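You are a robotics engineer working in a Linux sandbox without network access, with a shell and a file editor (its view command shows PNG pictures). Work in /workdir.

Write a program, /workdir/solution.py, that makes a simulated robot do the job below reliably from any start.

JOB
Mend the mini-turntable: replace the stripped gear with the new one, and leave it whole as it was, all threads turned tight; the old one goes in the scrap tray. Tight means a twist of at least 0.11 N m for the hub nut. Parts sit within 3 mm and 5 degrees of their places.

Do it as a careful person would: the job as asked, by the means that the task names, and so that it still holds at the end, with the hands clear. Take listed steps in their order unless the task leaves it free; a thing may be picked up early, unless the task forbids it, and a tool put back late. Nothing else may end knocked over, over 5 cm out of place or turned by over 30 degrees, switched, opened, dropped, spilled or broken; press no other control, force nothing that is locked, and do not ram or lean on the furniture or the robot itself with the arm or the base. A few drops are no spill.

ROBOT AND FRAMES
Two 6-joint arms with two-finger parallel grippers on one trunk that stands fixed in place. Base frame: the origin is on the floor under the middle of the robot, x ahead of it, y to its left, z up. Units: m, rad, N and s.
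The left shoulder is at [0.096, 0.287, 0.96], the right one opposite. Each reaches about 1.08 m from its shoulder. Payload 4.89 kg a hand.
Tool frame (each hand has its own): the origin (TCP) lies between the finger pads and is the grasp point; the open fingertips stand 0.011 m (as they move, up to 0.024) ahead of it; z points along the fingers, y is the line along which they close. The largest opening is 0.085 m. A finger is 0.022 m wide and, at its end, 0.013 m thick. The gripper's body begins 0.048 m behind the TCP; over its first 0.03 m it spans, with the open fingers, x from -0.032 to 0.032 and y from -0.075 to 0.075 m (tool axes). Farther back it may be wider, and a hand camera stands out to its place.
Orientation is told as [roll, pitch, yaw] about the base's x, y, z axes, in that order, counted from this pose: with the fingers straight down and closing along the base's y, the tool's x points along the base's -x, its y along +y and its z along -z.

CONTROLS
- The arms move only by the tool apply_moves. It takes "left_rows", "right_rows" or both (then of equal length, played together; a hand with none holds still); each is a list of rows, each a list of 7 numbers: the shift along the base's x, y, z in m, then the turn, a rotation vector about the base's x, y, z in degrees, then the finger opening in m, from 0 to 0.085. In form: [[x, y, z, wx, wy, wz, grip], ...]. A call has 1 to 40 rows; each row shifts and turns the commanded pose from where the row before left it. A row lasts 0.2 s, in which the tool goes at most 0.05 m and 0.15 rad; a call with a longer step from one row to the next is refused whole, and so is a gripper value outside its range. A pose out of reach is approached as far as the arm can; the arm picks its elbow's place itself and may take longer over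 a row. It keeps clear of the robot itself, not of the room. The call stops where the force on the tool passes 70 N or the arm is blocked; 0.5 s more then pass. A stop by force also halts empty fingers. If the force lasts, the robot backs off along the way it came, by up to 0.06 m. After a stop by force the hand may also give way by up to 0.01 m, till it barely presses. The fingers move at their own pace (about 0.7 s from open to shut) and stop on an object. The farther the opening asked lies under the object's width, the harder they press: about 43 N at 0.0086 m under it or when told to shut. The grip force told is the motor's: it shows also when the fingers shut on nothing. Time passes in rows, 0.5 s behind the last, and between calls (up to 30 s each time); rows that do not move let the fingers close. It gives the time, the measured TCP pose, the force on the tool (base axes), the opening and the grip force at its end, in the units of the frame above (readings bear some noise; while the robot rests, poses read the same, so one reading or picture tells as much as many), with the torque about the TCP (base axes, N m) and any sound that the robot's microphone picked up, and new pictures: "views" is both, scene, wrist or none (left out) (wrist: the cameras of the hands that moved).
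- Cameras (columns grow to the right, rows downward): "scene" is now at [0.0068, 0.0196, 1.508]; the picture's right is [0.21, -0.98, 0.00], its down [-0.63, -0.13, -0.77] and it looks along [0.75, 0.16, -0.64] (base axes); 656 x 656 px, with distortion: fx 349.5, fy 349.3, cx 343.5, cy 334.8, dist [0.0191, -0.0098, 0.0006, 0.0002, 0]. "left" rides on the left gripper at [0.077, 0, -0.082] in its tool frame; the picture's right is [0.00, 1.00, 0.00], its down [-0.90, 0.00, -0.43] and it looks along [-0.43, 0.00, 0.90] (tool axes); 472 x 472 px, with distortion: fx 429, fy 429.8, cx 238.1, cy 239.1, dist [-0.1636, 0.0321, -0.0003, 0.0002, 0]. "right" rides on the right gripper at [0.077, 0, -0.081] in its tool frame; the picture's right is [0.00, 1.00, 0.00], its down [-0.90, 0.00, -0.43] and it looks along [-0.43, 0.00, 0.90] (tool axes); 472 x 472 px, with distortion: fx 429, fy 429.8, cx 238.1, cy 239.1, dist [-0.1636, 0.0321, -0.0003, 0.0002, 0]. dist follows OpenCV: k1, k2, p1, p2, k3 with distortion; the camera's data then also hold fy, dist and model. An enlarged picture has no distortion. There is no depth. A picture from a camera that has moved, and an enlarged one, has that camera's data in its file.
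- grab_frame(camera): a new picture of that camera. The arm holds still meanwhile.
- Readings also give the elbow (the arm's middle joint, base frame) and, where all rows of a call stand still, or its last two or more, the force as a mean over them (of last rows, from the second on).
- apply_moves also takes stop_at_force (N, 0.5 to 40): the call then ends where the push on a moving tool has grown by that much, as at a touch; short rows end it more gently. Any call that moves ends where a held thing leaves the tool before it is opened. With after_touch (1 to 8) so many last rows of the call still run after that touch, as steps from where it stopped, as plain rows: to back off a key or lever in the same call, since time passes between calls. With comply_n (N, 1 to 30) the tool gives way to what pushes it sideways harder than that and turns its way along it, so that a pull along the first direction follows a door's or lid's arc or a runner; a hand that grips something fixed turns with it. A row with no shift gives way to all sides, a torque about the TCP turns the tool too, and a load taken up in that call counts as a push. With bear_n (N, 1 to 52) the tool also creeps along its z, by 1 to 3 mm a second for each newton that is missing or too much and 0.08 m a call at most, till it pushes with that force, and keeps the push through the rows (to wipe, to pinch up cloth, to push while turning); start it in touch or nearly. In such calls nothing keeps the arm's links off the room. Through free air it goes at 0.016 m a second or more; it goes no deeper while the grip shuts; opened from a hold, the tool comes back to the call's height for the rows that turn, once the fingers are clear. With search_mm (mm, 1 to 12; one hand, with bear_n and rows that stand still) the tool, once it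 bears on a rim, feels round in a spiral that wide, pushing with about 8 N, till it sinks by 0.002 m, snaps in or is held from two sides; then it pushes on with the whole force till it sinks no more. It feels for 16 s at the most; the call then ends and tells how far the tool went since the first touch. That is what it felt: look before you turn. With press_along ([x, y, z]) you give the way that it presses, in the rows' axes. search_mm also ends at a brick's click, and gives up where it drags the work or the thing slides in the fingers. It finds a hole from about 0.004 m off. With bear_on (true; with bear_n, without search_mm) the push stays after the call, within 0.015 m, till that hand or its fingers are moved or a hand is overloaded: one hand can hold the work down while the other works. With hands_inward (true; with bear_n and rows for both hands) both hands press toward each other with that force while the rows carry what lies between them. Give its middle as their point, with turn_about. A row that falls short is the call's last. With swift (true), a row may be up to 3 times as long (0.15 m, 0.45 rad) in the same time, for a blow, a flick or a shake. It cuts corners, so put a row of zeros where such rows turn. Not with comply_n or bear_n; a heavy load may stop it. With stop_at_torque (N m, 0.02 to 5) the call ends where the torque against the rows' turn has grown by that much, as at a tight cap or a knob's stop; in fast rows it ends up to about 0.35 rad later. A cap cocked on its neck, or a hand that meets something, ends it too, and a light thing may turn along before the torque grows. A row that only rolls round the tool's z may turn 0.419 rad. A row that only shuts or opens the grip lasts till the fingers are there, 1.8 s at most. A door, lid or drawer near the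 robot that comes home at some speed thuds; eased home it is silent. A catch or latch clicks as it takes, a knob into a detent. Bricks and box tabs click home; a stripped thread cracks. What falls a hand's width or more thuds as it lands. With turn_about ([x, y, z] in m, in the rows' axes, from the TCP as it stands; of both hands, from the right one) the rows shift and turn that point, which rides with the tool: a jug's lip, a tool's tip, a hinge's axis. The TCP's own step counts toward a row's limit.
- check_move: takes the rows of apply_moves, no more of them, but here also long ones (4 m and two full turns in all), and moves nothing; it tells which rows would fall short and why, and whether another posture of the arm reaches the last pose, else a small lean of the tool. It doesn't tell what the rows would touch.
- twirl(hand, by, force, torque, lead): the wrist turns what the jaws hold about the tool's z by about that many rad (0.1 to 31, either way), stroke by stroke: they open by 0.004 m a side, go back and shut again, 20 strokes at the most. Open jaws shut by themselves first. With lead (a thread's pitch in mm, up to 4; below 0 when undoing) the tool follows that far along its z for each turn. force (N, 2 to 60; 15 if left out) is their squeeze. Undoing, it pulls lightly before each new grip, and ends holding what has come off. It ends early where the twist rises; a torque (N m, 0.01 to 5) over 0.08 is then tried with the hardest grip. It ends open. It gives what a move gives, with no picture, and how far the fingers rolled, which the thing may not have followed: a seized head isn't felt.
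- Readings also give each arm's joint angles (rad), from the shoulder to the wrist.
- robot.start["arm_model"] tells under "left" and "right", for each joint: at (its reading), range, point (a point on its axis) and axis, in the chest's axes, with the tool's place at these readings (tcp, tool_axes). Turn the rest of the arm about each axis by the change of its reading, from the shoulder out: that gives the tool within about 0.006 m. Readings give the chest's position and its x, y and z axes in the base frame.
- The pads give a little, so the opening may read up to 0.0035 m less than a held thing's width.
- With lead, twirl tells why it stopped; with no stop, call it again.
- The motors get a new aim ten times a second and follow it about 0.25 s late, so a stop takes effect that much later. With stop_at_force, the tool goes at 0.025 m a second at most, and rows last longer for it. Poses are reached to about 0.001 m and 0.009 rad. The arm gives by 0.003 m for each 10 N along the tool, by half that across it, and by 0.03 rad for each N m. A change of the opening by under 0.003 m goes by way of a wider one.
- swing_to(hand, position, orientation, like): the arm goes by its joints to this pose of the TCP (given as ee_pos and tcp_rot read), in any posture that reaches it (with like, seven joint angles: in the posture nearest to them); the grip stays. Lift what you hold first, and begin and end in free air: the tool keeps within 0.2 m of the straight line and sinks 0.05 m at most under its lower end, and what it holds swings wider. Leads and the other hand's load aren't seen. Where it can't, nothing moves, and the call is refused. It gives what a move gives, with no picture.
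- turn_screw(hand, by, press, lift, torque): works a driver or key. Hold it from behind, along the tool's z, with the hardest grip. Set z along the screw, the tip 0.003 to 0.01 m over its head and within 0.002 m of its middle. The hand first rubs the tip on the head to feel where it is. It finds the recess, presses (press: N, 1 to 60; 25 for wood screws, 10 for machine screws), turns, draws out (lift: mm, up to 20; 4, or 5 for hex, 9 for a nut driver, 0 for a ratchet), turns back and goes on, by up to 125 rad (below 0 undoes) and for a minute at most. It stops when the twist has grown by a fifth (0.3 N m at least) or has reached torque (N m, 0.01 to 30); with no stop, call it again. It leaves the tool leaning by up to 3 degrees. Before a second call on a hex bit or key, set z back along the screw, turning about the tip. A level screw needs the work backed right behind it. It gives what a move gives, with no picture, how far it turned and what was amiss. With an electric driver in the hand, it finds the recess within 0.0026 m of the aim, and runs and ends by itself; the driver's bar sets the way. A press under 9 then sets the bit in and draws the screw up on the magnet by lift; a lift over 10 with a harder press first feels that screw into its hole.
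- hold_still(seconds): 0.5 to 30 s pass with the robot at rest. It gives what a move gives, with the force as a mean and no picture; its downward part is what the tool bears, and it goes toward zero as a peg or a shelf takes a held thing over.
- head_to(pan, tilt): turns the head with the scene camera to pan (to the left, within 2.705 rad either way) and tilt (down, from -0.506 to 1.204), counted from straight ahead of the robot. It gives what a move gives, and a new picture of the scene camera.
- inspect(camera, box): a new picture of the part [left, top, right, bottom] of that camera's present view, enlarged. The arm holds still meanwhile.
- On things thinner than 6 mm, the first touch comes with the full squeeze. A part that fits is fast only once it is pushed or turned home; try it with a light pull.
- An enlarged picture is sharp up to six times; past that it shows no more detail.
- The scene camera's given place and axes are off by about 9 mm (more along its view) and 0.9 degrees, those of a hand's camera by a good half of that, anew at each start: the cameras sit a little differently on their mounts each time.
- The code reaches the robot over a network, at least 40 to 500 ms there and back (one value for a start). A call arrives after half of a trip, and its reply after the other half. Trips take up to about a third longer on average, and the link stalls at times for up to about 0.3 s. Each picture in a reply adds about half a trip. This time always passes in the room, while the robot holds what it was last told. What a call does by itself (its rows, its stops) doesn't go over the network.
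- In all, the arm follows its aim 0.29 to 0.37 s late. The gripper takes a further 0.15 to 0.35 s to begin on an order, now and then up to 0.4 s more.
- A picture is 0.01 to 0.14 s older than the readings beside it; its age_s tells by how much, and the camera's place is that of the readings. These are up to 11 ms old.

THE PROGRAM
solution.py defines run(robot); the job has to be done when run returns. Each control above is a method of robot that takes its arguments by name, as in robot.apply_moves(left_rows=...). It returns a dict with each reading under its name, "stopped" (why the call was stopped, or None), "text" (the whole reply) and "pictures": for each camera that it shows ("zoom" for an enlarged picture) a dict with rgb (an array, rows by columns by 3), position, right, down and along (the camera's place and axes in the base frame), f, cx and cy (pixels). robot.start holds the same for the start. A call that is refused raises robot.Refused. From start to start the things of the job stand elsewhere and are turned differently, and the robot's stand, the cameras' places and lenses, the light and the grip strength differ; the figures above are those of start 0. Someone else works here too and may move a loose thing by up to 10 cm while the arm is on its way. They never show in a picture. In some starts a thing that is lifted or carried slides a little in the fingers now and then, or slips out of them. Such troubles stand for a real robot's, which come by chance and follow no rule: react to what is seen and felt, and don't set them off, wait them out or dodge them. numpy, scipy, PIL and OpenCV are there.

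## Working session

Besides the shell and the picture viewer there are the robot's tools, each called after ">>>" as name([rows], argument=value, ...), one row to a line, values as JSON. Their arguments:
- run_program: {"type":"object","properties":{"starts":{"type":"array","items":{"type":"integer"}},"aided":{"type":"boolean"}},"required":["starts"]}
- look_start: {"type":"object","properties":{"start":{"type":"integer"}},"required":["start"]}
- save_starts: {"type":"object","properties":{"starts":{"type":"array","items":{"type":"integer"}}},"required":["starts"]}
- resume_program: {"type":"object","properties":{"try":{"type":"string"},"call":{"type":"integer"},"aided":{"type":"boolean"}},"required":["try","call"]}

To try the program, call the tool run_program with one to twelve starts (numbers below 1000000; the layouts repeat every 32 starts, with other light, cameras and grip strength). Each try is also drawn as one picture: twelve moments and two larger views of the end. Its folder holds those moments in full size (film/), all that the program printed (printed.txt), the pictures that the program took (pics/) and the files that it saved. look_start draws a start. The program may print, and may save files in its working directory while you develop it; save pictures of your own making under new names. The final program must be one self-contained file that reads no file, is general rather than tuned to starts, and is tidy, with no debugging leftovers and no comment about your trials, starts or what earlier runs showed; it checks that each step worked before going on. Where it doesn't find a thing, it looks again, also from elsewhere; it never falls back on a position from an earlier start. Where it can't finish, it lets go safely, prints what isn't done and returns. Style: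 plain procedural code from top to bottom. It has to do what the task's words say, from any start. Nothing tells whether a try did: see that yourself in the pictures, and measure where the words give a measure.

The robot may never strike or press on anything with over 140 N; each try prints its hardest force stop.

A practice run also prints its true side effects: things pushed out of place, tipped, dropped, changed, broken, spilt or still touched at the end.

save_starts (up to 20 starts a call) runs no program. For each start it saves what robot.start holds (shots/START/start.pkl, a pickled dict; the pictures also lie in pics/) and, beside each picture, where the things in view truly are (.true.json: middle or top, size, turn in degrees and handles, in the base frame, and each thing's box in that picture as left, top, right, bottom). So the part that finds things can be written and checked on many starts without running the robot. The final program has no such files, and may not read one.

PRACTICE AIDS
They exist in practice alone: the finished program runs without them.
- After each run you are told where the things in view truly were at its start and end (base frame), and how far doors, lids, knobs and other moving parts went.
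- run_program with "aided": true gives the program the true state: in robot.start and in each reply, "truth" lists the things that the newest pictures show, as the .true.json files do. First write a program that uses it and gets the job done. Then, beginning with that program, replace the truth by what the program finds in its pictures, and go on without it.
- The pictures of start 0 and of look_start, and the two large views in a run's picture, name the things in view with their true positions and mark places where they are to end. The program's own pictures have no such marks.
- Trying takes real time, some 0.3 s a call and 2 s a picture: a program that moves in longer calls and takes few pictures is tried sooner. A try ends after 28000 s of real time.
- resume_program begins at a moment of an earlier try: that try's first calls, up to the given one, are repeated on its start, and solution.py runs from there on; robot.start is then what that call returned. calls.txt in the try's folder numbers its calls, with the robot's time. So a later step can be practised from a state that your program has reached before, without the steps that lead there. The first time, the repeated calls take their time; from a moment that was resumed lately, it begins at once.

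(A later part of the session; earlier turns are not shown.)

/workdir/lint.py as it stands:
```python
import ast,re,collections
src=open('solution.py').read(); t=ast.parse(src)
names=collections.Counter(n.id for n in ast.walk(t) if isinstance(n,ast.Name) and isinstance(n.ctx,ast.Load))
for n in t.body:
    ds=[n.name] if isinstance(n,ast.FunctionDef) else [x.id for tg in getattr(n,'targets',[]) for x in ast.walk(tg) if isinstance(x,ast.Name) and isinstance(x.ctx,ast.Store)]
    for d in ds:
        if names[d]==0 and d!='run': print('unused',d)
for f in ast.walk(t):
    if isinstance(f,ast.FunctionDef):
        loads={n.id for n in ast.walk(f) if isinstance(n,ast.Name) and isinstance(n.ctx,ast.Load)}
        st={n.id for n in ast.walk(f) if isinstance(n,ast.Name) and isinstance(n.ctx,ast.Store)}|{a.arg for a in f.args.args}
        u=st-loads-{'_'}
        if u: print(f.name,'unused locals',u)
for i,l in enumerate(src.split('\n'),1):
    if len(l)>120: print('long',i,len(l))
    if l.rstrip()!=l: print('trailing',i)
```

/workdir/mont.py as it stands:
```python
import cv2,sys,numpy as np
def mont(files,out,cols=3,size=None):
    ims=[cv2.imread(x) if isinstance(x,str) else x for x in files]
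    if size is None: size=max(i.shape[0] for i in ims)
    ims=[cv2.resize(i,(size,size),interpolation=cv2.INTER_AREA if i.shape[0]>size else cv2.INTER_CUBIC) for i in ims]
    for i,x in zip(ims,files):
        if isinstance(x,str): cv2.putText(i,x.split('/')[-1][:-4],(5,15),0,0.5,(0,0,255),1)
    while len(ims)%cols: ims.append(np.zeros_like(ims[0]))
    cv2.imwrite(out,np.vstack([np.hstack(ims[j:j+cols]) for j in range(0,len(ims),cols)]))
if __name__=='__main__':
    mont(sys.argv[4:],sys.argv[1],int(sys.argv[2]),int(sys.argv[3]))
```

>>> run_program(starts=[20023,20024,20025,20026,20027,20028,20029,20030,20031,20032,20033,20034])

```text
start 20023: the program ran to its end; ended at 856 s after 235 calls; force stops 0; side effects: none; picture: runs/045_start20023/film.png
truly, at the start (base frame, m): gear middle [0.894, 0.03, 0.781], turned -11.0 degrees; mini-turntable platter middle [0.796, 0.265, 0.826], turned -45.0 degrees; hub nut middle [0.796, 0.265, 0.844], turned -45.0 degrees; scrap tray top [0.99, 0.07, 0.769], turned -45.0 degrees; mini-turntable base middle [0.796, 0.265, 0.807], turned -45.0 degrees; repair board middle [0.781, 0.251, 0.756], turned -45.0 degrees; yellow painting t-shirt middle [0.664, 0.759, 0.784]; turntable leaflet middle [0.98, 0.513, 0.873], turned -44.0 degrees
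truly, at the end (base frame, m): mini-turntable platter middle [0.795, 0.265, 0.826], turned -45.0 degrees; hub nut middle [0.795, 0.265, 0.844], turned 173.0 degrees; stripped gear middle [0.991, 0.072, 0.785], turned 105.0 degrees; scrap tray top [0.99, 0.071, 0.769], turned -45.0 degrees
Done: the new gear is in, the hub nut is tight and the stripped gear lies in the scrap tray.

start 20024: the program ran to its end; ended at 1000 s after 275 calls; force stops 0; side effects: none; picture: runs/045_start20024/film.png
truly, at the start (base frame, m): gear middle [0.846, -0.162, 0.781], turned -50.0 degrees; mini-turntable platter middle [0.796, 0.053, 0.826], turned -45.0 degrees; hub nut middle [0.796, 0.053, 0.844], turned -45.0 degrees; scrap tray top [0.99, -0.142, 0.769], turned -45.0 degrees
truly, at the end (base frame, m): mini-turntable platter middle [0.795, 0.053, 0.826], turned -45.0 degrees; hub nut middle [0.795, 0.053, 0.844], turned 161.0 degrees; stripped gear middle [0.99, -0.143, 0.785], turned 75.0 degrees; scrap tray top [0.99, -0.142, 0.769], turned -45.0 degrees; yellow painting t-shirt middle [0.664, 0.547, 0.784]
bridge: it slipped out of the fingers; trying again
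Done: the new gear is in, the hub nut is tight and the stripped gear lies in the scrap tray.

start 20025: the program ran to its end; ended at 940 s after 289 calls; force stops 0; side effects: none; picture: runs/045_start20025/film.png
truly, at the start (base frame, m): gear middle [0.865, -0.085, 0.781], turned 59.0 degrees; mini-turntable platter middle [0.831, 0.159, 0.826], turned -45.0 degrees; hub nut middle [0.831, 0.159, 0.844], turned -45.0 degrees; scrap tray top [0.956, 0.024, 0.769], turned -62.0 degrees; yellow painting t-shirt middle [0.7, 0.653, 0.784]; mini-turntable base middle [0.831, 0.159, 0.807], turned -45.0 degrees; repair board middle [0.817, 0.145, 0.756], turned -45.0 degrees
truly, at the end (base frame, m): mini-turntable platter middle [0.831, 0.16, 0.826], turned -45.0 degrees; hub nut middle [0.831, 0.159, 0.844], turned -87.0 degrees; stripped gear middle [0.956, 0.025, 0.785], turned -151.0 degrees; scrap tray top [0.956, 0.024, 0.769], turned -62.0 degrees
bridge: it slipped out of the fingers; trying again
ring: it has slid in the fingers; trying again
While laying it on the board: it slipped out of the fingers
platter: it has slid in the fingers; trying again
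nut: it has slid in the fingers; trying again
Done: the new gear is in, the hub nut is tight and the stripped gear lies in the scrap tray.

start 20026: the program ran to its end; ended at 906 s after 259 calls; force stops 0; side effects: none; picture: runs/045_start20026/film.png
truly, at the start (base frame, m): gear middle [0.733, 0.047, 0.781], turned 48.0 degrees; mini-turntable platter middle [0.796, 0.194, 0.826], turned -45.0 degrees; hub nut middle [0.796, 0.194, 0.844], turned -45.0 degrees; scrap tray top [0.906, 0.087, 0.769], turned 125.0 degrees; yellow painting t-shirt middle [0.664, 0.689, 0.784]; mini-turntable base middle [0.796, 0.194, 0.807], turned -45.0 degrees; repair board middle [0.781, 0.18, 0.756], turned -45.0 degrees
truly, at the end (base frame, m): mini-turntable platter middle [0.795, 0.194, 0.826], turned -45.0 degrees; hub nut middle [0.795, 0.194, 0.844], turned -8.0 degrees; stripped gear middle [0.907, 0.087, 0.785], turned 65.0 degrees; scrap tray top [0.906, 0.087, 0.769], turned 125.0 degrees
bridge: it slipped out of the fingers; trying again
Done: the new gear is in, the hub nut is tight and the stripped gear lies in the scrap tray.

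start 20027: the program ran to its end; ended at 855 s after 254 calls; force stops 0; side effects: none; picture: runs/045_start20027/film.png
truly, at the start (base frame, m): gear middle [0.848, -0.207, 0.781], turned 59.0 degrees; mini-turntable platter middle [0.796, 0.053, 0.826], turned -45.0 degrees; hub nut middle [0.796, 0.053, 0.844], turned -45.0 degrees; scrap tray top [0.921, -0.083, 0.769], turned 3.0 degrees; mini-turntable base middle [0.796, 0.053, 0.807], turned -45.0 degrees; repair board middle [0.781, 0.039, 0.756], turned -45.0 degrees; scrap tray middle [0.921, -0.083, 0.776], turned 3.0 degrees
truly, at the end (base frame, m): mini-turntable platter middle [0.795, 0.052, 0.826], turned -45.0 degrees; hub nut middle [0.795, 0.052, 0.844], turned 161.0 degrees; stripped gear middle [0.923, -0.084, 0.785], turned 33.0 degrees; scrap tray top [0.921, -0.083, 0.769], turned 3.0 degrees; yellow painting t-shirt middle [0.664, 0.547, 0.784]
Done: the new gear is in, the hub nut is tight and the stripped gear lies in the scrap tray.

start 20028: the program ran to its end; ended at 826 s after 225 calls; force stops 0; side effects: none; picture: runs/045_start20028/film.png
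truly, at the start (base frame, m): gear middle [0.854, -0.051, 0.781], turned -140.0 degrees; mini-turntable platter middle [0.796, 0.194, 0.826], turned -45.0 degrees; hub nut middle [0.796, 0.194, 0.844], turned -45.0 degrees; scrap tray top [0.99, 0.0, 0.769], turned -45.0 degrees; mini-turntable base middle [0.796, 0.194, 0.807], turned -45.0 degrees; repair board middle [0.781, 0.18, 0.756], turned -45.0 degrees
truly, at the end (base frame, m): mini-turntable platter middle [0.795, 0.194, 0.826], turned -45.0 degrees; hub nut middle [0.795, 0.194, 0.844], turned 144.0 degrees; stripped gear middle [0.989, 0.002, 0.785], turned 165.0 degrees; scrap tray top [0.99, 0.0, 0.769], turned -45.0 degrees
Done: the new gear is in, the hub nut is tight and the stripped gear lies in the scrap tray.

start 20029: the program ran to its end; ended at 865 s after 252 calls; force stops 0; side effects: none; picture: runs/045_start20029/film.png
truly, at the start (base frame, m): gear middle [0.82, -0.011, 0.781], turned 149.0 degrees; mini-turntable platter middle [0.796, 0.194, 0.826], turned -45.0 degrees; hub nut middle [0.796, 0.194, 0.844], turned -45.0 degrees; scrap tray top [0.905, 0.083, 0.769], turned -116.0 degrees
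truly, at the end (base frame, m): mini-turntable platter middle [0.796, 0.194, 0.826], turned -45.0 degrees; hub nut middle [0.795, 0.194, 0.844], turned 145.0 degrees; stripped gear middle [0.905, 0.086, 0.785], turned 62.0 degrees; scrap tray top [0.905, 0.083, 0.769], turned -116.0 degrees
new gear: it has slid in the fingers; trying again
Done: the new gear is in, the hub nut is tight and the stripped gear lies in the scrap tray.

start 20030: the program ran to its end; ended at 755 s after 207 calls; force stops 0; side effects: none; picture: runs/045_start20030/film.png
truly, at the start (base frame, m): gear middle [0.785, -0.019, 0.781], turned 23.0 degrees; mini-turntable platter middle [0.76, 0.159, 0.826], turned -45.0 degrees; hub nut middle [0.76, 0.159, 0.844], turned -45.0 degrees; scrap tray top [0.876, -0.084, 0.769], turned 73.0 degrees; scrap tray middle [0.876, -0.084, 0.776], turned 73.0 degrees; yellow painting t-shirt middle [0.629, 0.653, 0.784]; mini-turntable base middle [0.76, 0.159, 0.807], turned -45.0 degrees; repair board middle [0.746, 0.145, 0.756], turned -45.0 degrees
truly, at the end (base frame, m): mini-turntable platter middle [0.76, 0.159, 0.826], turned -45.0 degrees; hub nut middle [0.76, 0.158, 0.844], turned 141.0 degrees; stripped gear middle [0.878, -0.084, 0.785], turned 103.0 degrees; scrap tray top [0.876, -0.084, 0.769], turned 73.0 degrees
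Done: the new gear is in, the hub nut is tight and the stripped gear lies in the scrap tray.

start 20031: the program ran to its end; ended at 781 s after 218 calls; force stops 0; side effects: none; picture: runs/045_start20031/film.png
truly, at the start (base frame, m): gear middle [0.812, -0.068, 0.781], turned 82.0 degrees; mini-turntable platter middle [0.76, 0.088, 0.826], turned -45.0 degrees; hub nut middle [0.76, 0.088, 0.844], turned -45.0 degrees; scrap tray top [0.955, -0.106, 0.769], turned -45.0 degrees; yellow painting t-shirt middle [0.629, 0.583, 0.784]; mini-turntable base middle [0.76, 0.088, 0.807], turned -45.0 degrees; repair board middle [0.746, 0.074, 0.756], turned -45.0 degrees
truly, at the end (base frame, m): mini-turntable platter middle [0.76, 0.088, 0.826], turned -45.0 degrees; hub nut middle [0.76, 0.088, 0.844], turned -102.0 degrees; stripped gear middle [0.953, -0.106, 0.785], turned 45.0 degrees; scrap tray top [0.955, -0.106, 0.769], turned -45.0 degrees; yellow painting t-shirt middle [0.629, 0.583, 0.784]
Done: the new gear is in, the hub nut is tight and the stripped gear lies in the scrap tray.

start 20032: the program ran to its end; ended at 904 s after 250 calls; force stops 0; side effects: none; picture: runs/045_start20032/film.png
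truly, at the start (base frame, m): gear middle [0.873, 0.115, 0.781], turned 114.0 degrees; mini-turntable platter middle [0.796, 0.265, 0.826], turned -45.0 degrees; hub nut middle [0.796, 0.265, 0.844], turned -45.0 degrees; scrap tray top [0.99, 0.07, 0.769], turned -45.0 degrees; mini-turntable base middle [0.796, 0.265, 0.807], turned -45.0 degrees; repair board middle [0.781, 0.251, 0.756], turned -45.0 degrees
truly, at the end (base frame, m): mini-turntable platter middle [0.795, 0.265, 0.826], turned -45.0 degrees; hub nut middle [0.795, 0.265, 0.844], turned 174.0 degrees; stripped gear middle [0.992, 0.07, 0.785], turned 105.0 degrees; scrap tray top [0.99, 0.071, 0.769], turned -45.0 degrees
platter: the platter is not where it was expected; trying again
platter: it has slid in the fingers; trying again
Done: the new gear is in, the hub nut is tight and the stripped gear lies in the scrap tray.

start 20033: the program ran to its end; ended at 847 s after 246 calls; force stops 0; side effects: none; picture: runs/045_start20033/film.png
truly, at the start (base frame, m): gear middle [0.874, -0.085, 0.781], turned 144.0 degrees; mini-turntable platter middle [0.796, 0.124, 0.826], turned -45.0 degrees; hub nut middle [0.796, 0.124, 0.844], turned -45.0 degrees; scrap tray top [0.99, -0.071, 0.769], turned -45.0 degrees; mini-turntable base middle [0.796, 0.124, 0.807], turned -45.0 degrees; repair board middle [0.781, 0.109, 0.756], turned -45.0 degrees
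truly, at the end (base frame, m): mini-turntable platter middle [0.795, 0.124, 0.826], turned -45.0 degrees; hub nut middle [0.795, 0.124, 0.844], turned 0.0 degrees; stripped gear middle [0.988, -0.069, 0.785], turned -135.0 degrees; scrap tray top [0.99, -0.071, 0.769], turned -45.0 degrees
Done: the new gear is in, the hub nut is tight and the stripped gear lies in the scrap tray.

start 20034: the program ran to its end; ended at 809 s after 217 calls; force stops 0; side effects: none; picture: runs/045_start20034/film.png
truly, at the start (base frame, m): gear middle [0.703, 0.116, 0.781], turned 148.0 degrees; mini-turntable platter middle [0.76, 0.23, 0.826], turned -45.0 degrees; hub nut middle [0.76, 0.23, 0.844], turned -45.0 degrees; scrap tray top [0.955, 0.035, 0.769], turned -45.0 degrees; mini-turntable base middle [0.76, 0.23, 0.807], turned -45.0 degrees; turntable leaflet middle [0.955, 0.43, 0.873], turned -38.0 degrees; repair board middle [0.746, 0.216, 0.756], turned -45.0 degrees; yellow painting t-shirt middle [0.629, 0.724, 0.784]
truly, at the end (base frame, m): mini-turntable platter middle [0.76, 0.229, 0.826], turned -45.0 degrees; hub nut middle [0.76, 0.229, 0.844], turned -92.0 degrees; stripped gear middle [0.955, 0.035, 0.785], turned 75.0 degrees; scrap tray top [0.955, 0.035, 0.769], turned -45.0 degrees
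Done: the new gear is in, the hub nut is tight and the stripped gear lies in the scrap tray.
```

```bash
cd /workdir; cat check_run.py; python3 check_run.py 045
```

```text
"""Montages of a batch: the stack just before the platter goes on, the nut, the tray."""
import glob,sys,cv2,numpy as np
from mont import mont
def inner(p):
    for f in reversed(p):
        im=cv2.imread(f); h=cv2.cvtColor(im,cv2.COLOR_BGR2HSV)[140:330,130:350]
        g=((h[...,0]>48)&(h[...,0]<85)&(h[...,1]>80)).mean(); o=((h[...,0]>4)&(h[...,0]<14)&(h[...,1]>170)).mean()
        if g>0.1 and o>0.02: return f
    return p[0]
a=[];b=[];c=[]
for d in sorted(glob.glob(f'runs/{sys.argv[1]}_start*')):
    p=sorted(glob.glob(d+'/pics/*.png'))
    a.append(inner(p));b.append(p[-2]);c.append(p[-1])
mont(a,'m_inner.png',4,400);mont(b+c,'m_end.png',6,280)
```

View /workdir/m_inner.png

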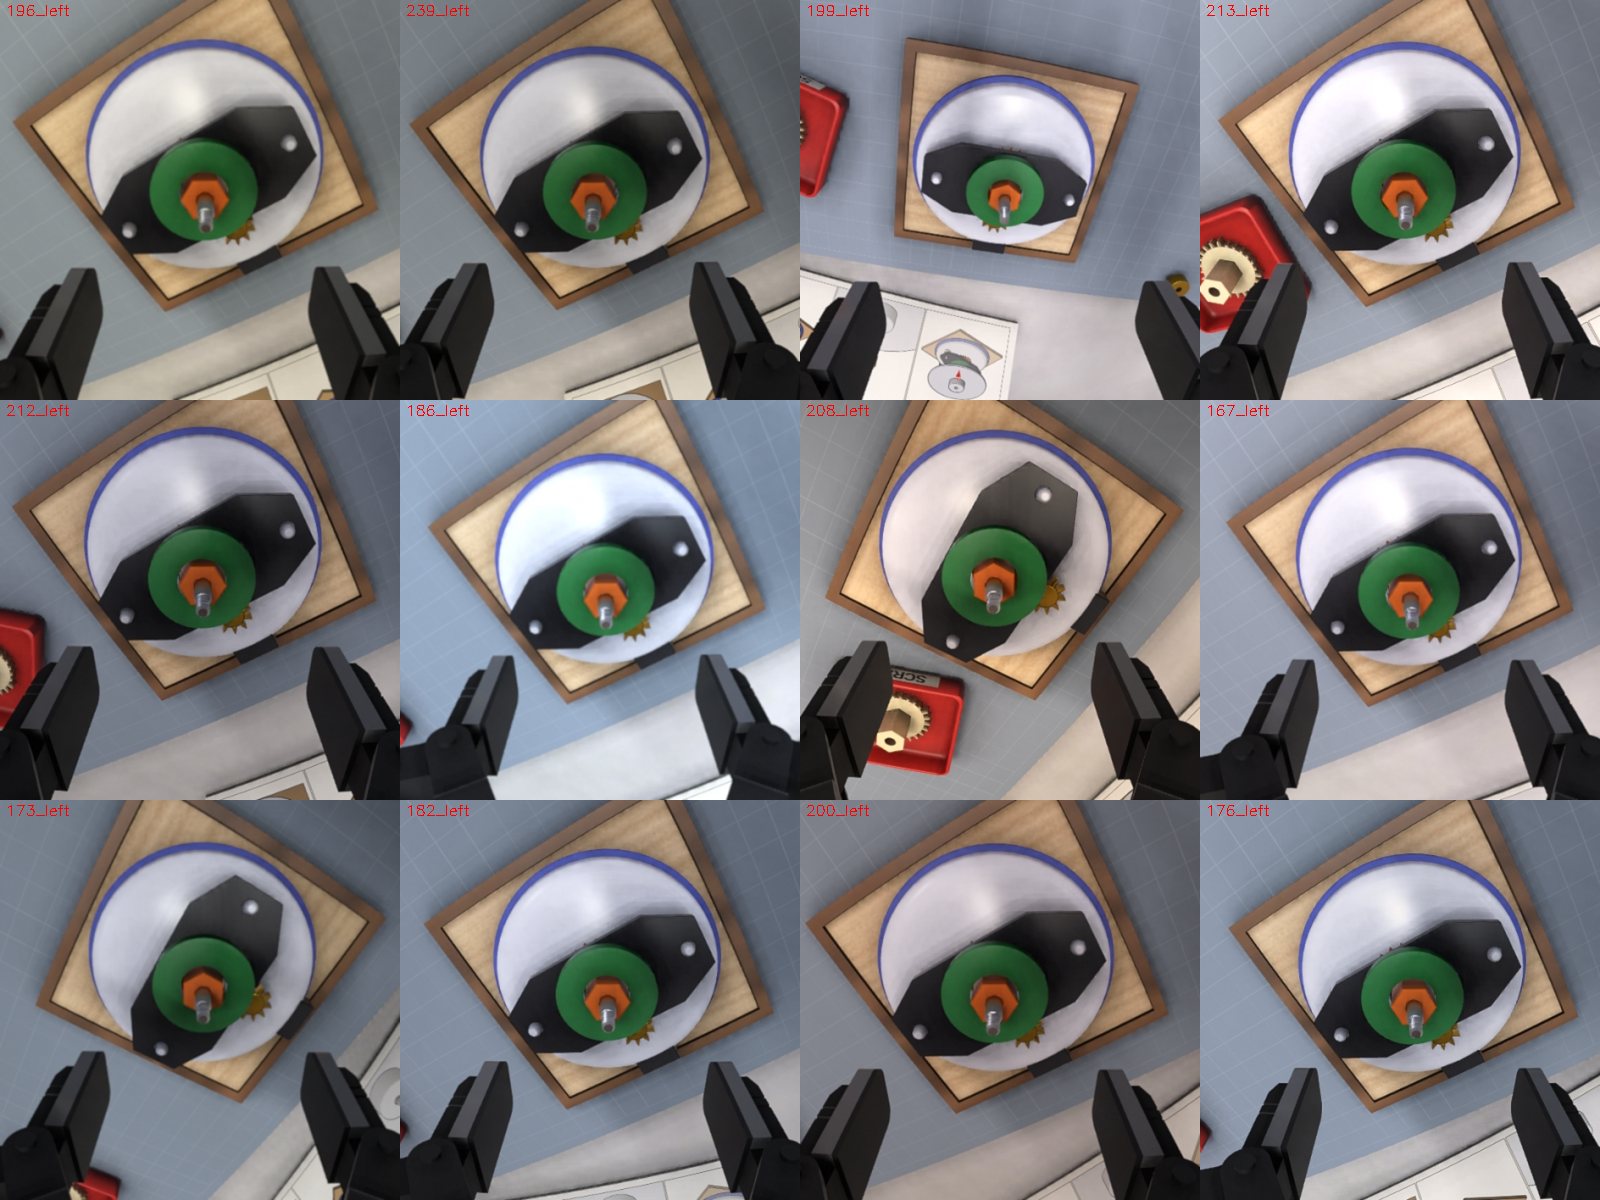

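View /workdir/m_end.png

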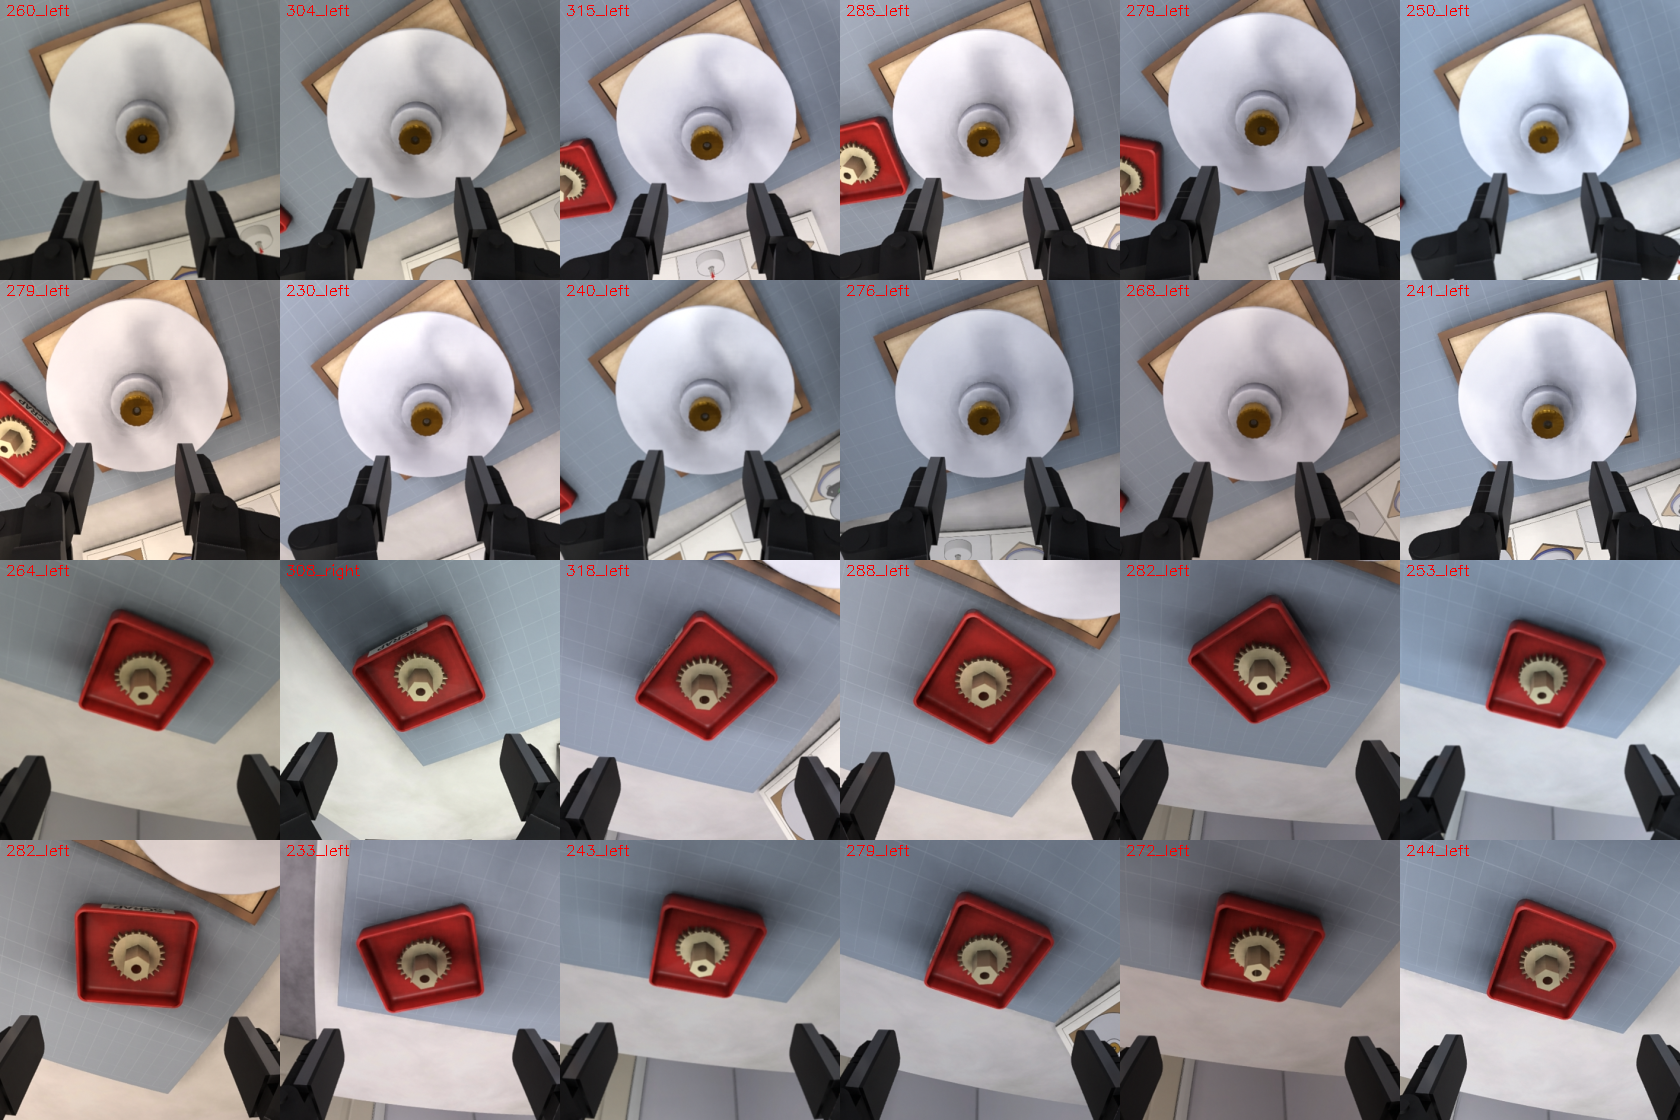

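>>> run_program(starts=[20035,20036,20037,20038,20039,20040,20041,20042,20043,20044])

```text
start 20035: the program ran to its end; ended at 899 s after 237 calls; force stops 0; side effects: none; picture: runs/046_start20035/film.png
truly, at the start (base frame, m): gear middle [0.767, 0.047, 0.781], turned 158.0 degrees; mini-turntable platter middle [0.831, 0.159, 0.826], turned -45.0 degrees; hub nut middle [0.831, 0.159, 0.844], turned -45.0 degrees; scrap tray top [0.907, -0.09, 0.769], turned -52.0 degrees
truly, at the end (base frame, m): mini-turntable platter middle [0.831, 0.16, 0.826], turned -45.0 degrees; hub nut middle [0.831, 0.159, 0.844], turned -113.0 degrees; stripped gear middle [0.909, -0.089, 0.785], turned 98.0 degrees; scrap tray top [0.907, -0.09, 0.769], turned -52.0 degrees
bridge: it slipped out of the fingers; trying again
Done: the new gear is in, the hub nut is tight and the stripped gear lies in the scrap tray.

start 20036: the program ran to its end; ended at 879 s after 220 calls; force stops 0; side effects: none; picture: runs/046_start20036/film.png
truly, at the start (base frame, m): gear middle [0.479, -0.527, 0.781], turned 170.0 degrees; mini-turntable platter middle [0.6, -0.425, 0.826], turned -90.0 degrees; hub nut middle [0.6, -0.425, 0.844], turned -90.0 degrees; scrap tray top [0.595, -0.585, 0.769], turned 10.0 degrees; mini-turntable base middle [0.6, -0.425, 0.807], turned -90.0 degrees; scrap tray middle [0.595, -0.585, 0.776], turned 10.0 degrees; repair board middle [0.58, -0.425, 0.756], turned -90.0 degrees; yellow painting t-shirt middle [0.857, 0.018, 0.784]
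truly, at the end (base frame, m): mini-turntable platter middle [0.599, -0.425, 0.826], turned -90.0 degrees; hub nut middle [0.6, -0.425, 0.844], turned 54.0 degrees; stripped gear middle [0.595, -0.585, 0.785], turned -81.0 degrees; scrap tray top [0.595, -0.585, 0.769], turned 10.0 degrees; mini-turntable base middle [0.6, -0.425, 0.807], turned -90.0 degrees; repair board middle [0.58, -0.425, 0.756], turned -90.0 degrees; scrap tray middle [0.595, -0.585, 0.776], turned 10.0 degrees
nut: the fingers did not get hold of it; trying again
Done: the new gear is in, the hub nut is tight and the stripped gear lies in the scrap tray.

start 20037: the program ran to its end; ended at 794 s after 226 calls; force stops 0; side effects: none; picture: runs/046_start20037/film.png
truly, at the start (base frame, m): gear middle [0.427, -0.433, 0.781], turned -14.0 degrees; mini-turntable platter middle [0.55, -0.425, 0.826], turned -90.0 degrees; hub nut middle [0.55, -0.425, 0.844], turned -90.0 degrees; scrap tray top [0.518, -0.622, 0.769], turned -79.0 degrees; scrap tray middle [0.518, -0.622, 0.776], turned -79.0 degrees; mini-turntable base middle [0.55, -0.425, 0.807], turned -90.0 degrees; repair board middle [0.53, -0.425, 0.756], turned -90.0 degrees; yellow painting t-shirt middle [0.807, 0.018, 0.784]
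truly, at the end (base frame, m): mini-turntable platter middle [0.55, -0.425, 0.826], turned -90.0 degrees; hub nut middle [0.55, -0.425, 0.844], turned 144.0 degrees; stripped gear middle [0.517, -0.622, 0.785], turned -79.0 degrees; scrap tray top [0.518, -0.622, 0.769], turned -79.0 degrees; mini-turntable base middle [0.55, -0.425, 0.807], turned -90.0 degrees; repair board middle [0.53, -0.425, 0.756], turned -90.0 degrees; scrap tray middle [0.518, -0.622, 0.776], turned -79.0 degrees; top tool cabinet drawer middle [0.719, 0.6, 0.872], slid to 0.0 (shut 0.0, open 0.375)
truly, parts that move: top tool cabinet drawer slides from 0 (shut) to 375 (open) mm: 0 at the start, 0 to 0 on the way, 0 at the end
ring: the fingers met something on their way down; trying again
Done: the new gear is in, the hub nut is tight and the stripped gear lies in the scrap tray.

start 20038: the program ran to its end; ended at 788 s after 208 calls; force stops 0; side effects: none; picture: runs/046_start20038/film.png
truly, at the start (base frame, m): gear middle [0.769, -0.101, 0.781], turned -1.0 degrees; mini-turntable platter middle [0.796, 0.053, 0.826], turned -45.0 degrees; hub nut middle [0.796, 0.053, 0.844], turned -45.0 degrees; scrap tray top [0.88, -0.166, 0.769], turned -109.0 degrees; scrap tray middle [0.88, -0.166, 0.776], turned -109.0 degrees; mini-turntable base middle [0.796, 0.053, 0.807], turned -45.0 degrees; repair board middle [0.781, 0.039, 0.756], turned -45.0 degrees; yellow painting t-shirt middle [0.664, 0.547, 0.784]
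truly, at the end (base frame, m): mini-turntable platter middle [0.795, 0.053, 0.826], turned -44.0 degrees; hub nut middle [0.795, 0.053, 0.844], turned 152.0 degrees; stripped gear middle [0.88, -0.167, 0.785], turned 41.0 degrees; scrap tray top [0.88, -0.166, 0.769], turned -109.0 degrees; yellow painting t-shirt middle [0.664, 0.547, 0.784]
Done: the new gear is in, the hub nut is tight and the stripped gear lies in the scrap tray.

start 20039: the program ran to its end; ended at 809 s after 223 calls; force stops 0; side effects: none; picture: runs/046_start20039/film.png
truly, at the start (base frame, m): gear middle [0.78, -0.121, 0.781], turned -41.0 degrees; mini-turntable platter middle [0.796, 0.053, 0.826], turned -45.0 degrees; hub nut middle [0.796, 0.053, 0.844], turned -45.0 degrees; scrap tray top [0.9, -0.072, 0.769], turned 8.0 degrees; mini-turntable base middle [0.796, 0.053, 0.807], turned -45.0 degrees; repair board middle [0.781, 0.039, 0.756], turned -45.0 degrees; scrap tray middle [0.9, -0.072, 0.776], turned 8.0 degrees
truly, at the end (base frame, m): mini-turntable platter middle [0.795, 0.053, 0.826], turned -45.0 degrees; hub nut middle [0.795, 0.053, 0.844], turned -105.0 degrees; stripped gear middle [0.899, -0.07, 0.785], turned -142.0 degrees; scrap tray top [0.9, -0.072, 0.769], turned 8.0 degrees; yellow painting t-shirt middle [0.664, 0.547, 0.784]
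Done: the new gear is in, the hub nut is tight and the stripped gear lies in the scrap tray.

start 20040: the program ran to its end; ended at 829 s after 220 calls; force stops 0; side effects: none; picture: runs/046_start20040/film.png
truly, at the start (base frame, m): gear middle [0.821, -0.067, 0.781], turned -107.0 degrees; mini-turntable platter middle [0.76, 0.159, 0.826], turned -45.0 degrees; hub nut middle [0.76, 0.159, 0.844], turned -45.0 degrees; scrap tray top [0.955, -0.036, 0.769], turned -45.0 degrees; mini-turntable base middle [0.76, 0.159, 0.807], turned -45.0 degrees; repair board middle [0.746, 0.145, 0.756], turned -45.0 degrees
truly, at the end (base frame, m): mini-turntable platter middle [0.76, 0.159, 0.826], turned -45.0 degrees; hub nut middle [0.76, 0.158, 0.844], turned -113.0 degrees; stripped gear middle [0.955, -0.036, 0.785], turned 105.0 degrees; scrap tray top [0.955, -0.036, 0.769], turned -45.0 degrees
Done: the new gear is in, the hub nut is tight and the stripped gear lies in the scrap tray.

start 20041: the program ran to its end; ended at 1137 s after 327 calls; force stops 0; side effects: none; picture: runs/046_start20041/film.png
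truly, at the start (base frame, m): gear middle [0.83, -0.18, 0.781], turned -49.0 degrees; mini-turntable platter middle [0.795, 0.053, 0.826], turned -45.0 degrees; hub nut middle [0.795, 0.053, 0.844], turned -45.0 degrees; scrap tray top [0.99, -0.141, 0.769], turned -45.0 degrees; yellow painting t-shirt middle [0.664, 0.548, 0.784]
truly, at the end (base frame, m): mini-turntable platter middle [0.795, 0.053, 0.826], turned -45.0 degrees; hub nut middle [0.795, 0.054, 0.844], turned 160.0 degrees; stripped gear middle [0.992, -0.142, 0.785], turned 75.0 degrees; scrap tray top [0.99, -0.141, 0.769], turned -45.0 degrees; yellow painting t-shirt middle [0.664, 0.548, 0.784]
platter: it slipped out of the fingers; trying again
bridge: it slipped out of the fingers; trying again
old gear: the fingers did not get hold of it; trying again
bridge: it slipped out of the fingers; trying again
platter: it slipped out of the fingers; trying again
Done: the new gear is in, the hub nut is tight and the stripped gear lies in the scrap tray.

start 20042: the program ran to its end; ended at 868 s after 239 calls; force stops 0; side effects: none; picture: runs/046_start20042/film.png
truly, at the start (base frame, m): gear middle [0.839, -0.107, 0.781], turned -137.0 degrees; mini-turntable platter middle [0.796, 0.124, 0.826], turned -45.0 degrees; hub nut middle [0.796, 0.124, 0.844], turned -45.0 degrees; scrap tray top [0.99, -0.071, 0.769], turned -45.0 degrees; yellow painting t-shirt middle [0.664, 0.618, 0.784]; mini-turntable base middle [0.796, 0.124, 0.807], turned -45.0 degrees; repair board middle [0.781, 0.109, 0.756], turned -45.0 degrees
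truly, at the end (base frame, m): mini-turntable platter middle [0.795, 0.124, 0.826], turned -45.0 degrees; hub nut middle [0.796, 0.124, 0.844], turned -118.0 degrees; stripped gear middle [0.986, -0.068, 0.785], turned -135.0 degrees; scrap tray top [0.99, -0.071, 0.769], turned -45.0 degrees
ring: it has slid in the fingers; trying again
Done: the new gear is in, the hub nut is tight and the stripped gear lies in the scrap tray.

start 20043: the program ran to its end; ended at 823 s after 220 calls; force stops 0; side effects: none; picture: runs/046_start20043/film.png
truly, at the start (base frame, m): gear middle [0.88, 0.017, 0.781], turned 113.0 degrees; mini-turntable platter middle [0.76, 0.088, 0.826], turned -45.0 degrees; hub nut middle [0.76, 0.088, 0.844], turned -45.0 degrees; scrap tray top [0.816, -0.089, 0.769], turned -47.0 degrees; mini-turntable base middle [0.76, 0.088, 0.807], turned -45.0 degrees; repair board middle [0.746, 0.074, 0.756], turned -45.0 degrees; scrap tray middle [0.816, -0.089, 0.776], turned -47.0 degrees; yellow painting t-shirt middle [0.629, 0.583, 0.784]
truly, at the end (base frame, m): mini-turntable platter middle [0.76, 0.088, 0.826], turned -45.0 degrees; hub nut middle [0.76, 0.088, 0.844], turned 153.0 degrees; stripped gear middle [0.817, -0.091, 0.785], turned 43.0 degrees; scrap tray top [0.816, -0.089, 0.769], turned -47.0 degrees; yellow painting t-shirt middle [0.629, 0.583, 0.784]
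Done: the new gear is in, the hub nut is tight and the stripped gear lies in the scrap tray.

start 20044: the program ran to its end; ended at 771 s after 193 calls; force stops 0; side effects: none; picture: runs/046_start20044/film.png
truly, at the start (base frame, m): gear middle [0.807, -0.024, 0.781], turned -27.0 degrees; mini-turntable platter middle [0.76, 0.23, 0.826], turned -45.0 degrees; hub nut middle [0.76, 0.23, 0.844], turned -45.0 degrees; scrap tray top [0.866, 0.069, 0.769], turned -57.0 degrees; yellow painting t-shirt middle [0.629, 0.724, 0.784]; mini-turntable base middle [0.76, 0.23, 0.807], turned -45.0 degrees
truly, at the end (base frame, m): mini-turntable platter middle [0.759, 0.23, 0.826], turned -45.0 degrees; hub nut middle [0.76, 0.23, 0.844], turned 171.0 degrees; stripped gear middle [0.864, 0.068, 0.785], turned -57.0 degrees; scrap tray top [0.866, 0.069, 0.769], turned -57.0 degrees
Done: the new gear is in, the hub nut is tight and the stripped gear lies in the scrap tray.
```

>>> run_program(starts=[20045,20046,20047,20048,20049,20050,20051,20052,20053,20054])

```text
start 20045: the program ran to its end; ended at 1172 s after 380 calls; force stops 0; side effects: none; picture: runs/047_start20045/film.png
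truly, at the start (base frame, m): gear middle [0.888, 0.062, 0.781], turned 37.0 degrees; mini-turntable platter middle [0.76, 0.159, 0.826], turned -45.0 degrees; hub nut middle [0.76, 0.159, 0.844], turned -45.0 degrees; scrap tray top [0.955, -0.036, 0.769], turned -45.0 degrees; mini-turntable base middle [0.76, 0.159, 0.807], turned -45.0 degrees; repair board middle [0.746, 0.145, 0.756], turned -45.0 degrees
truly, at the end (base frame, m): mini-turntable platter middle [0.759, 0.159, 0.826], turned -45.0 degrees; hub nut middle [0.76, 0.159, 0.844], turned 135.0 degrees; stripped gear middle [0.954, -0.035, 0.785], turned 105.0 degrees; scrap tray top [0.955, -0.036, 0.769], turned -45.0 degrees
bridge: the fingers did not get hold of it; trying again
bridge: it slipped out of the fingers; trying again
bridge: it slipped out of the fingers; trying again
bridge: it slipped out of the fingers; trying again
ring: the fingers did not get hold of it; trying again
platter: it has slid in the fingers; trying again
Done: the new gear is in, the hub nut is tight and the stripped gear lies in the scrap tray.

start 20046: the program ran to its end; ended at 937 s after 289 calls; force stops 0; side effects: none; picture: runs/047_start20046/film.png
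truly, at the start (base frame, m): gear middle [0.835, -0.115, 0.781], turned 3.0 degrees; mini-turntable platter middle [0.831, 0.088, 0.826], turned -45.0 degrees; hub nut middle [0.831, 0.088, 0.844], turned -45.0 degrees; scrap tray top [0.934, -0.056, 0.769], turned 40.0 degrees; yellow painting t-shirt middle [0.7, 0.583, 0.784]
truly, at the end (base frame, m): mini-turntable platter middle [0.83, 0.088, 0.826], turned -45.0 degrees; hub nut middle [0.83, 0.088, 0.844], turned -103.0 degrees; stripped gear middle [0.935, -0.057, 0.785], turned 40.0 degrees; scrap tray top [0.934, -0.056, 0.769], turned 40.0 degrees
nut: it slipped out of the fingers; trying again
new gear: the fingers did not get hold of it; trying again
Done: the new gear is in, the hub nut is tight and the stripped gear lies in the scrap tray.

start 20047: the program ran to its end; ended at 816 s after 235 calls; force stops 0; side effects: none; picture: runs/047_start20047/film.png
truly, at the start (base frame, m): gear middle [0.88, -0.007, 0.781], turned 28.0 degrees; mini-turntable platter middle [0.796, 0.124, 0.826], turned -45.0 degrees; hub nut middle [0.796, 0.124, 0.844], turned -45.0 degrees; scrap tray top [0.99, -0.071, 0.769], turned -45.0 degrees; yellow painting t-shirt middle [0.664, 0.618, 0.784]; mini-turntable base middle [0.796, 0.124, 0.807], turned -45.0 degrees; repair board middle [0.781, 0.109, 0.756], turned -45.0 degrees; turntable leaflet middle [1.004, 0.359, 0.873], turned -63.0 degrees
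truly, at the end (base frame, m): mini-turntable platter middle [0.795, 0.124, 0.826], turned -45.0 degrees; hub nut middle [0.795, 0.124, 0.844], turned -102.0 degrees; stripped gear middle [0.988, -0.069, 0.785], turned -135.0 degrees; scrap tray top [0.99, -0.071, 0.769], turned -45.0 degrees
Done: the new gear is in, the hub nut is tight and the stripped gear lies in the scrap tray.

start 20048: the program ran to its end; ended at 811 s after 223 calls; force stops 0; side effects: none; picture: runs/047_start20048/film.png
truly, at the start (base frame, m): gear middle [0.458, -0.487, 0.781], turned -157.0 degrees; mini-turntable platter middle [0.6, -0.375, 0.826], turned -90.0 degrees; hub nut middle [0.6, -0.375, 0.844], turned -90.0 degrees; scrap tray top [0.611, -0.525, 0.769], turned 9.0 degrees; scrap tray middle [0.611, -0.525, 0.776], turned 9.0 degrees; yellow painting t-shirt middle [0.857, 0.068, 0.784]; mini-turntable base middle [0.6, -0.375, 0.807], turned -90.0 degrees; repair board middle [0.58, -0.375, 0.756], turned -90.0 degrees
truly, at the end (base frame, m): mini-turntable platter middle [0.6, -0.375, 0.826], turned -90.0 degrees; hub nut middle [0.6, -0.375, 0.844], turned 168.0 degrees; stripped gear middle [0.607, -0.525, 0.785], turned -80.0 degrees; scrap tray top [0.611, -0.525, 0.769], turned 9.0 degrees; mini-turntable base middle [0.6, -0.375, 0.807], turned -90.0 degrees; repair board middle [0.58, -0.375, 0.756], turned -90.0 degrees; scrap tray middle [0.611, -0.525, 0.776], turned 9.0 degrees
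Done: the new gear is in, the hub nut is tight and the stripped gear lies in the scrap tray.

start 20049: the program ran to its end; ended at 929 s after 283 calls; force stops 0; side effects: none; picture: runs/047_start20049/film.png
truly, at the start (base frame, m): gear middle [0.828, 0.003, 0.781], turned 33.0 degrees; mini-turntable platter middle [0.76, 0.23, 0.826], turned -45.0 degrees; hub nut middle [0.76, 0.23, 0.844], turned -45.0 degrees; scrap tray top [0.873, 0.148, 0.769], turned -134.0 degrees; mini-turntable base middle [0.76, 0.23, 0.807], turned -45.0 degrees; repair board middle [0.746, 0.216, 0.756], turned -45.0 degrees
truly, at the end (base frame, m): mini-turntable platter middle [0.76, 0.229, 0.826], turned -45.0 degrees; hub nut middle [0.76, 0.23, 0.844], turned -175.0 degrees; stripped gear middle [0.872, 0.147, 0.785], turned -44.0 degrees; scrap tray top [0.873, 0.148, 0.769], turned -134.0 degrees
bridge: it slipped out of the fingers; trying again
bridge: it slipped out of the fingers; trying again
bridge: it slipped out of the fingers; trying again
nut: it slipped out of the fingers; trying again
Done: the new gear is in, the hub nut is tight and the stripped gear lies in the scrap tray.

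start 20050: the program ran to its end; ended at 900 s after 243 calls; force stops 0; side effects: none; picture: runs/047_start20050/film.png
truly, at the start (base frame, m): gear middle [0.856, -0.072, 0.781], turned -173.0 degrees; mini-turntable platter middle [0.796, 0.053, 0.826], turned -45.0 degrees; hub nut middle [0.796, 0.053, 0.844], turned -45.0 degrees; scrap tray top [0.99, -0.142, 0.769], turned -45.0 degrees; mini-turntable base middle [0.796, 0.053, 0.807], turned -45.0 degrees; yellow painting t-shirt middle [0.664, 0.547, 0.784]; repair board middle [0.781, 0.039, 0.756], turned -45.0 degrees
truly, at the end (base frame, m): mini-turntable platter middle [0.795, 0.052, 0.826], turned -45.0 degrees; hub nut middle [0.795, 0.053, 0.844], turned 158.0 degrees; stripped gear middle [0.991, -0.142, 0.785], turned 75.0 degrees; scrap tray top [0.99, -0.142, 0.769], turned -45.0 degrees; yellow painting t-shirt middle [0.664, 0.547, 0.784]
platter: the platter is not where it was expected; trying again
Done: the new gear is in, the hub nut is tight and the stripped gear lies in the scrap tray.

start 20051: the program ran to its end; ended at 955 s after 307 calls; force stops 0; side effects: none; picture: runs/047_start20051/film.png
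truly, at the start (base frame, m): gear middle [0.846, -0.103, 0.781], turned -135.0 degrees; mini-turntable platter middle [0.866, 0.053, 0.826], turned -45.0 degrees; hub nut middle [0.866, 0.053, 0.844], turned -45.0 degrees; scrap tray top [1.061, -0.142, 0.769], turned -45.0 degrees
truly, at the end (base frame, m): mini-turntable platter middle [0.865, 0.053, 0.826], turned -44.0 degrees; hub nut middle [0.866, 0.053, 0.844], turned -99.0 degrees; stripped gear middle [1.059, -0.143, 0.785], turned 14.0 degrees; scrap tray top [1.061, -0.142, 0.769], turned -45.0 degrees
nut: it slipped out of the fingers; trying again
Done: the new gear is in, the hub nut is tight and the stripped gear lies in the scrap tray.

start 20052: the program ran to its end; ended at 865 s after 213 calls; force stops 0; side effects: none; picture: runs/047_start20052/film.png
truly, at the start (base frame, m): gear middle [0.895, 0.106, 0.781], turned -72.0 degrees; mini-turntable platter middle [0.831, 0.23, 0.826], turned -45.0 degrees; hub nut middle [0.831, 0.23, 0.844], turned -45.0 degrees; scrap tray top [0.966, 0.015, 0.769], turned 64.0 degrees
truly, at the end (base frame, m): mini-turntable platter middle [0.83, 0.229, 0.826], turned -45.0 degrees; hub nut middle [0.831, 0.23, 0.844], turned -82.0 degrees; stripped gear middle [0.967, 0.017, 0.785], turned 93.0 degrees; scrap tray top [0.966, 0.015, 0.769], turned 64.0 degrees
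bridge: it slipped out of the fingers; trying again
Done: the new gear is in, the hub nut is tight and the stripped gear lies in the scrap tray.

start 20053: the program ran to its end; ended at 925 s after 234 calls; force stops 0; side effects: none; picture: runs/047_start20053/film.png
truly, at the start (base frame, m): gear middle [0.867, -0.197, 0.781], turned 73.0 degrees; mini-turntable platter middle [0.796, 0.053, 0.826], turned -45.0 degrees; hub nut middle [0.796, 0.053, 0.844], turned -45.0 degrees; scrap tray top [0.99, -0.142, 0.769], turned -45.0 degrees; mini-turntable base middle [0.796, 0.053, 0.807], turned -45.0 degrees; repair board middle [0.781, 0.039, 0.756], turned -45.0 degrees; yellow painting t-shirt middle [0.664, 0.547, 0.784]
truly, at the end (base frame, m): mini-turntable platter middle [0.795, 0.053, 0.826], turned -45.0 degrees; hub nut middle [0.795, 0.053, 0.844], turned -108.0 degrees; stripped gear middle [0.989, -0.141, 0.785], turned 75.0 degrees; scrap tray top [0.99, -0.142, 0.769], turned -45.0 degrees; yellow painting t-shirt middle [0.664, 0.547, 0.784]
Done: the new gear is in, the hub nut is tight and the stripped gear lies in the scrap tray.

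start 20054: the program ran to its end; ended at 846 s after 242 calls; force stops 0; side effects: none; picture: runs/047_start20054/film.png
truly, at the start (base frame, m): gear middle [0.785, 0.085, 0.781], turned 44.0 degrees; mini-turntable platter middle [0.831, 0.23, 0.826], turned -45.0 degrees; hub nut middle [0.831, 0.23, 0.844], turned -45.0 degrees; scrap tray top [0.965, 0.131, 0.769], turned 47.0 degrees; yellow painting t-shirt middle [0.7, 0.724, 0.784]
truly, at the end (base frame, m): mini-turntable platter middle [0.83, 0.229, 0.826], turned -45.0 degrees; hub nut middle [0.831, 0.229, 0.844], turned 174.0 degrees; stripped gear middle [0.965, 0.133, 0.785], turned 167.0 degrees; scrap tray top [0.965, 0.131, 0.769], turned 47.0 degrees
bridge: it slipped out of the fingers; trying again
Done: the new gear is in, the hub nut is tight and the stripped gear lies in the scrap tray.
```

```bash
cd /workdir; python3 - <<'E'
import glob,cv2,numpy as np
from mont import mont
def inner(p):
    for f in reversed(p):
        im=cv2.imread(f); h=cv2.cvtColor(im,cv2.COLOR_BGR2HSV)[140:330,130:350]
        g=((h[...,0]>48)&(h[...,0]<85)&(h[...,1]>80)).mean(); o=((h[...,0]>4)&(h[...,0]<14)&(h[...,1]>170)).mean()
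        if g>0.1 and o>0.02: return f
    return p[0]
a=[];b=[];c=[]
for d in sorted(glob.glob('runs/04[67]_start*')):
    p=sorted(glob.glob(d+'/pics/*.png'))
    a.append(inner(p));b.append(p[-2]);c.append(p[-1])
mont(a,'m_inner.png',5,340);mont(b+c,'m_end.png',8,220)
E
for d in runs/04[567]_start*; do echo -n "$d: "; grep -n -i twirl $d/calls.txt | tail -1 | cut -c1-260; done; cmp solution.py solution_v045.py && echo same; python3 lint.py; grep -n -i -E "open\(|truth|pickle|trial|start [0-9]|debug" solution.py
```

```text
runs/045_start20023: 226:226 838.8 s twirl
runs/045_start20024: 266:266 977.4 s twirl
runs/045_start20025: 281:281 926.9 s twirl
runs/045_start20026: 250:250 889.9 s twirl
runs/045_start20027: 245:245 839.0 s twirl
runs/045_start20028: 217:217 811.7 s twirl
runs/045_start20029: 243:243 849.0 s twirl
runs/045_start20030: 199:199 740.7 s twirl
runs/045_start20031: 209:209 765.5 s twirl
runs/045_start20032: 242:242 888.9 s twirl
runs/045_start20033: 236:236 831.2 s twirl
runs/045_start20034: 209:209 793.8 s twirl
runs/046_start20035: 229:229 881.8 s twirl
runs/046_start20036: 212:212 864.3 s twirl
runs/046_start20037: 217:217 781.3 s twirl
runs/046_start20038: 200:200 774.3 s twirl
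runs/046_start20039: 215:215 794.1 s twirl
runs/046_start20040: 212:212 813.3 s twirl
runs/046_start20041: 317:317 1115.0 s twirl
runs/046_start20042: 231:231 854.1 s twirl
runs/046_start20043: 212:212 807.7 s twirl
runs/046_start20044: 185:185 756.1 s twirl
runs/047_start20045: 370:370 1156.1 s twirl
runs/047_start20046: 281:281 922.7 s twirl
runs/047_start20047: 227:227 801.1 s twirl
runs/047_start20048: 214:214 796.7 s twirl
runs/047_start20049: 274:274 915.2 s twirl
runs/047_start20050: 234:234 880.0 s twirl
runs/047_start20051: 296:296 932.9 s twirl
runs/047_start20052: 205:205 848.5 s twirl
runs/047_start20053: 225:225 901.2 s twirl
runs/047_start20054: 232:232 829.4 s twirl
same
```

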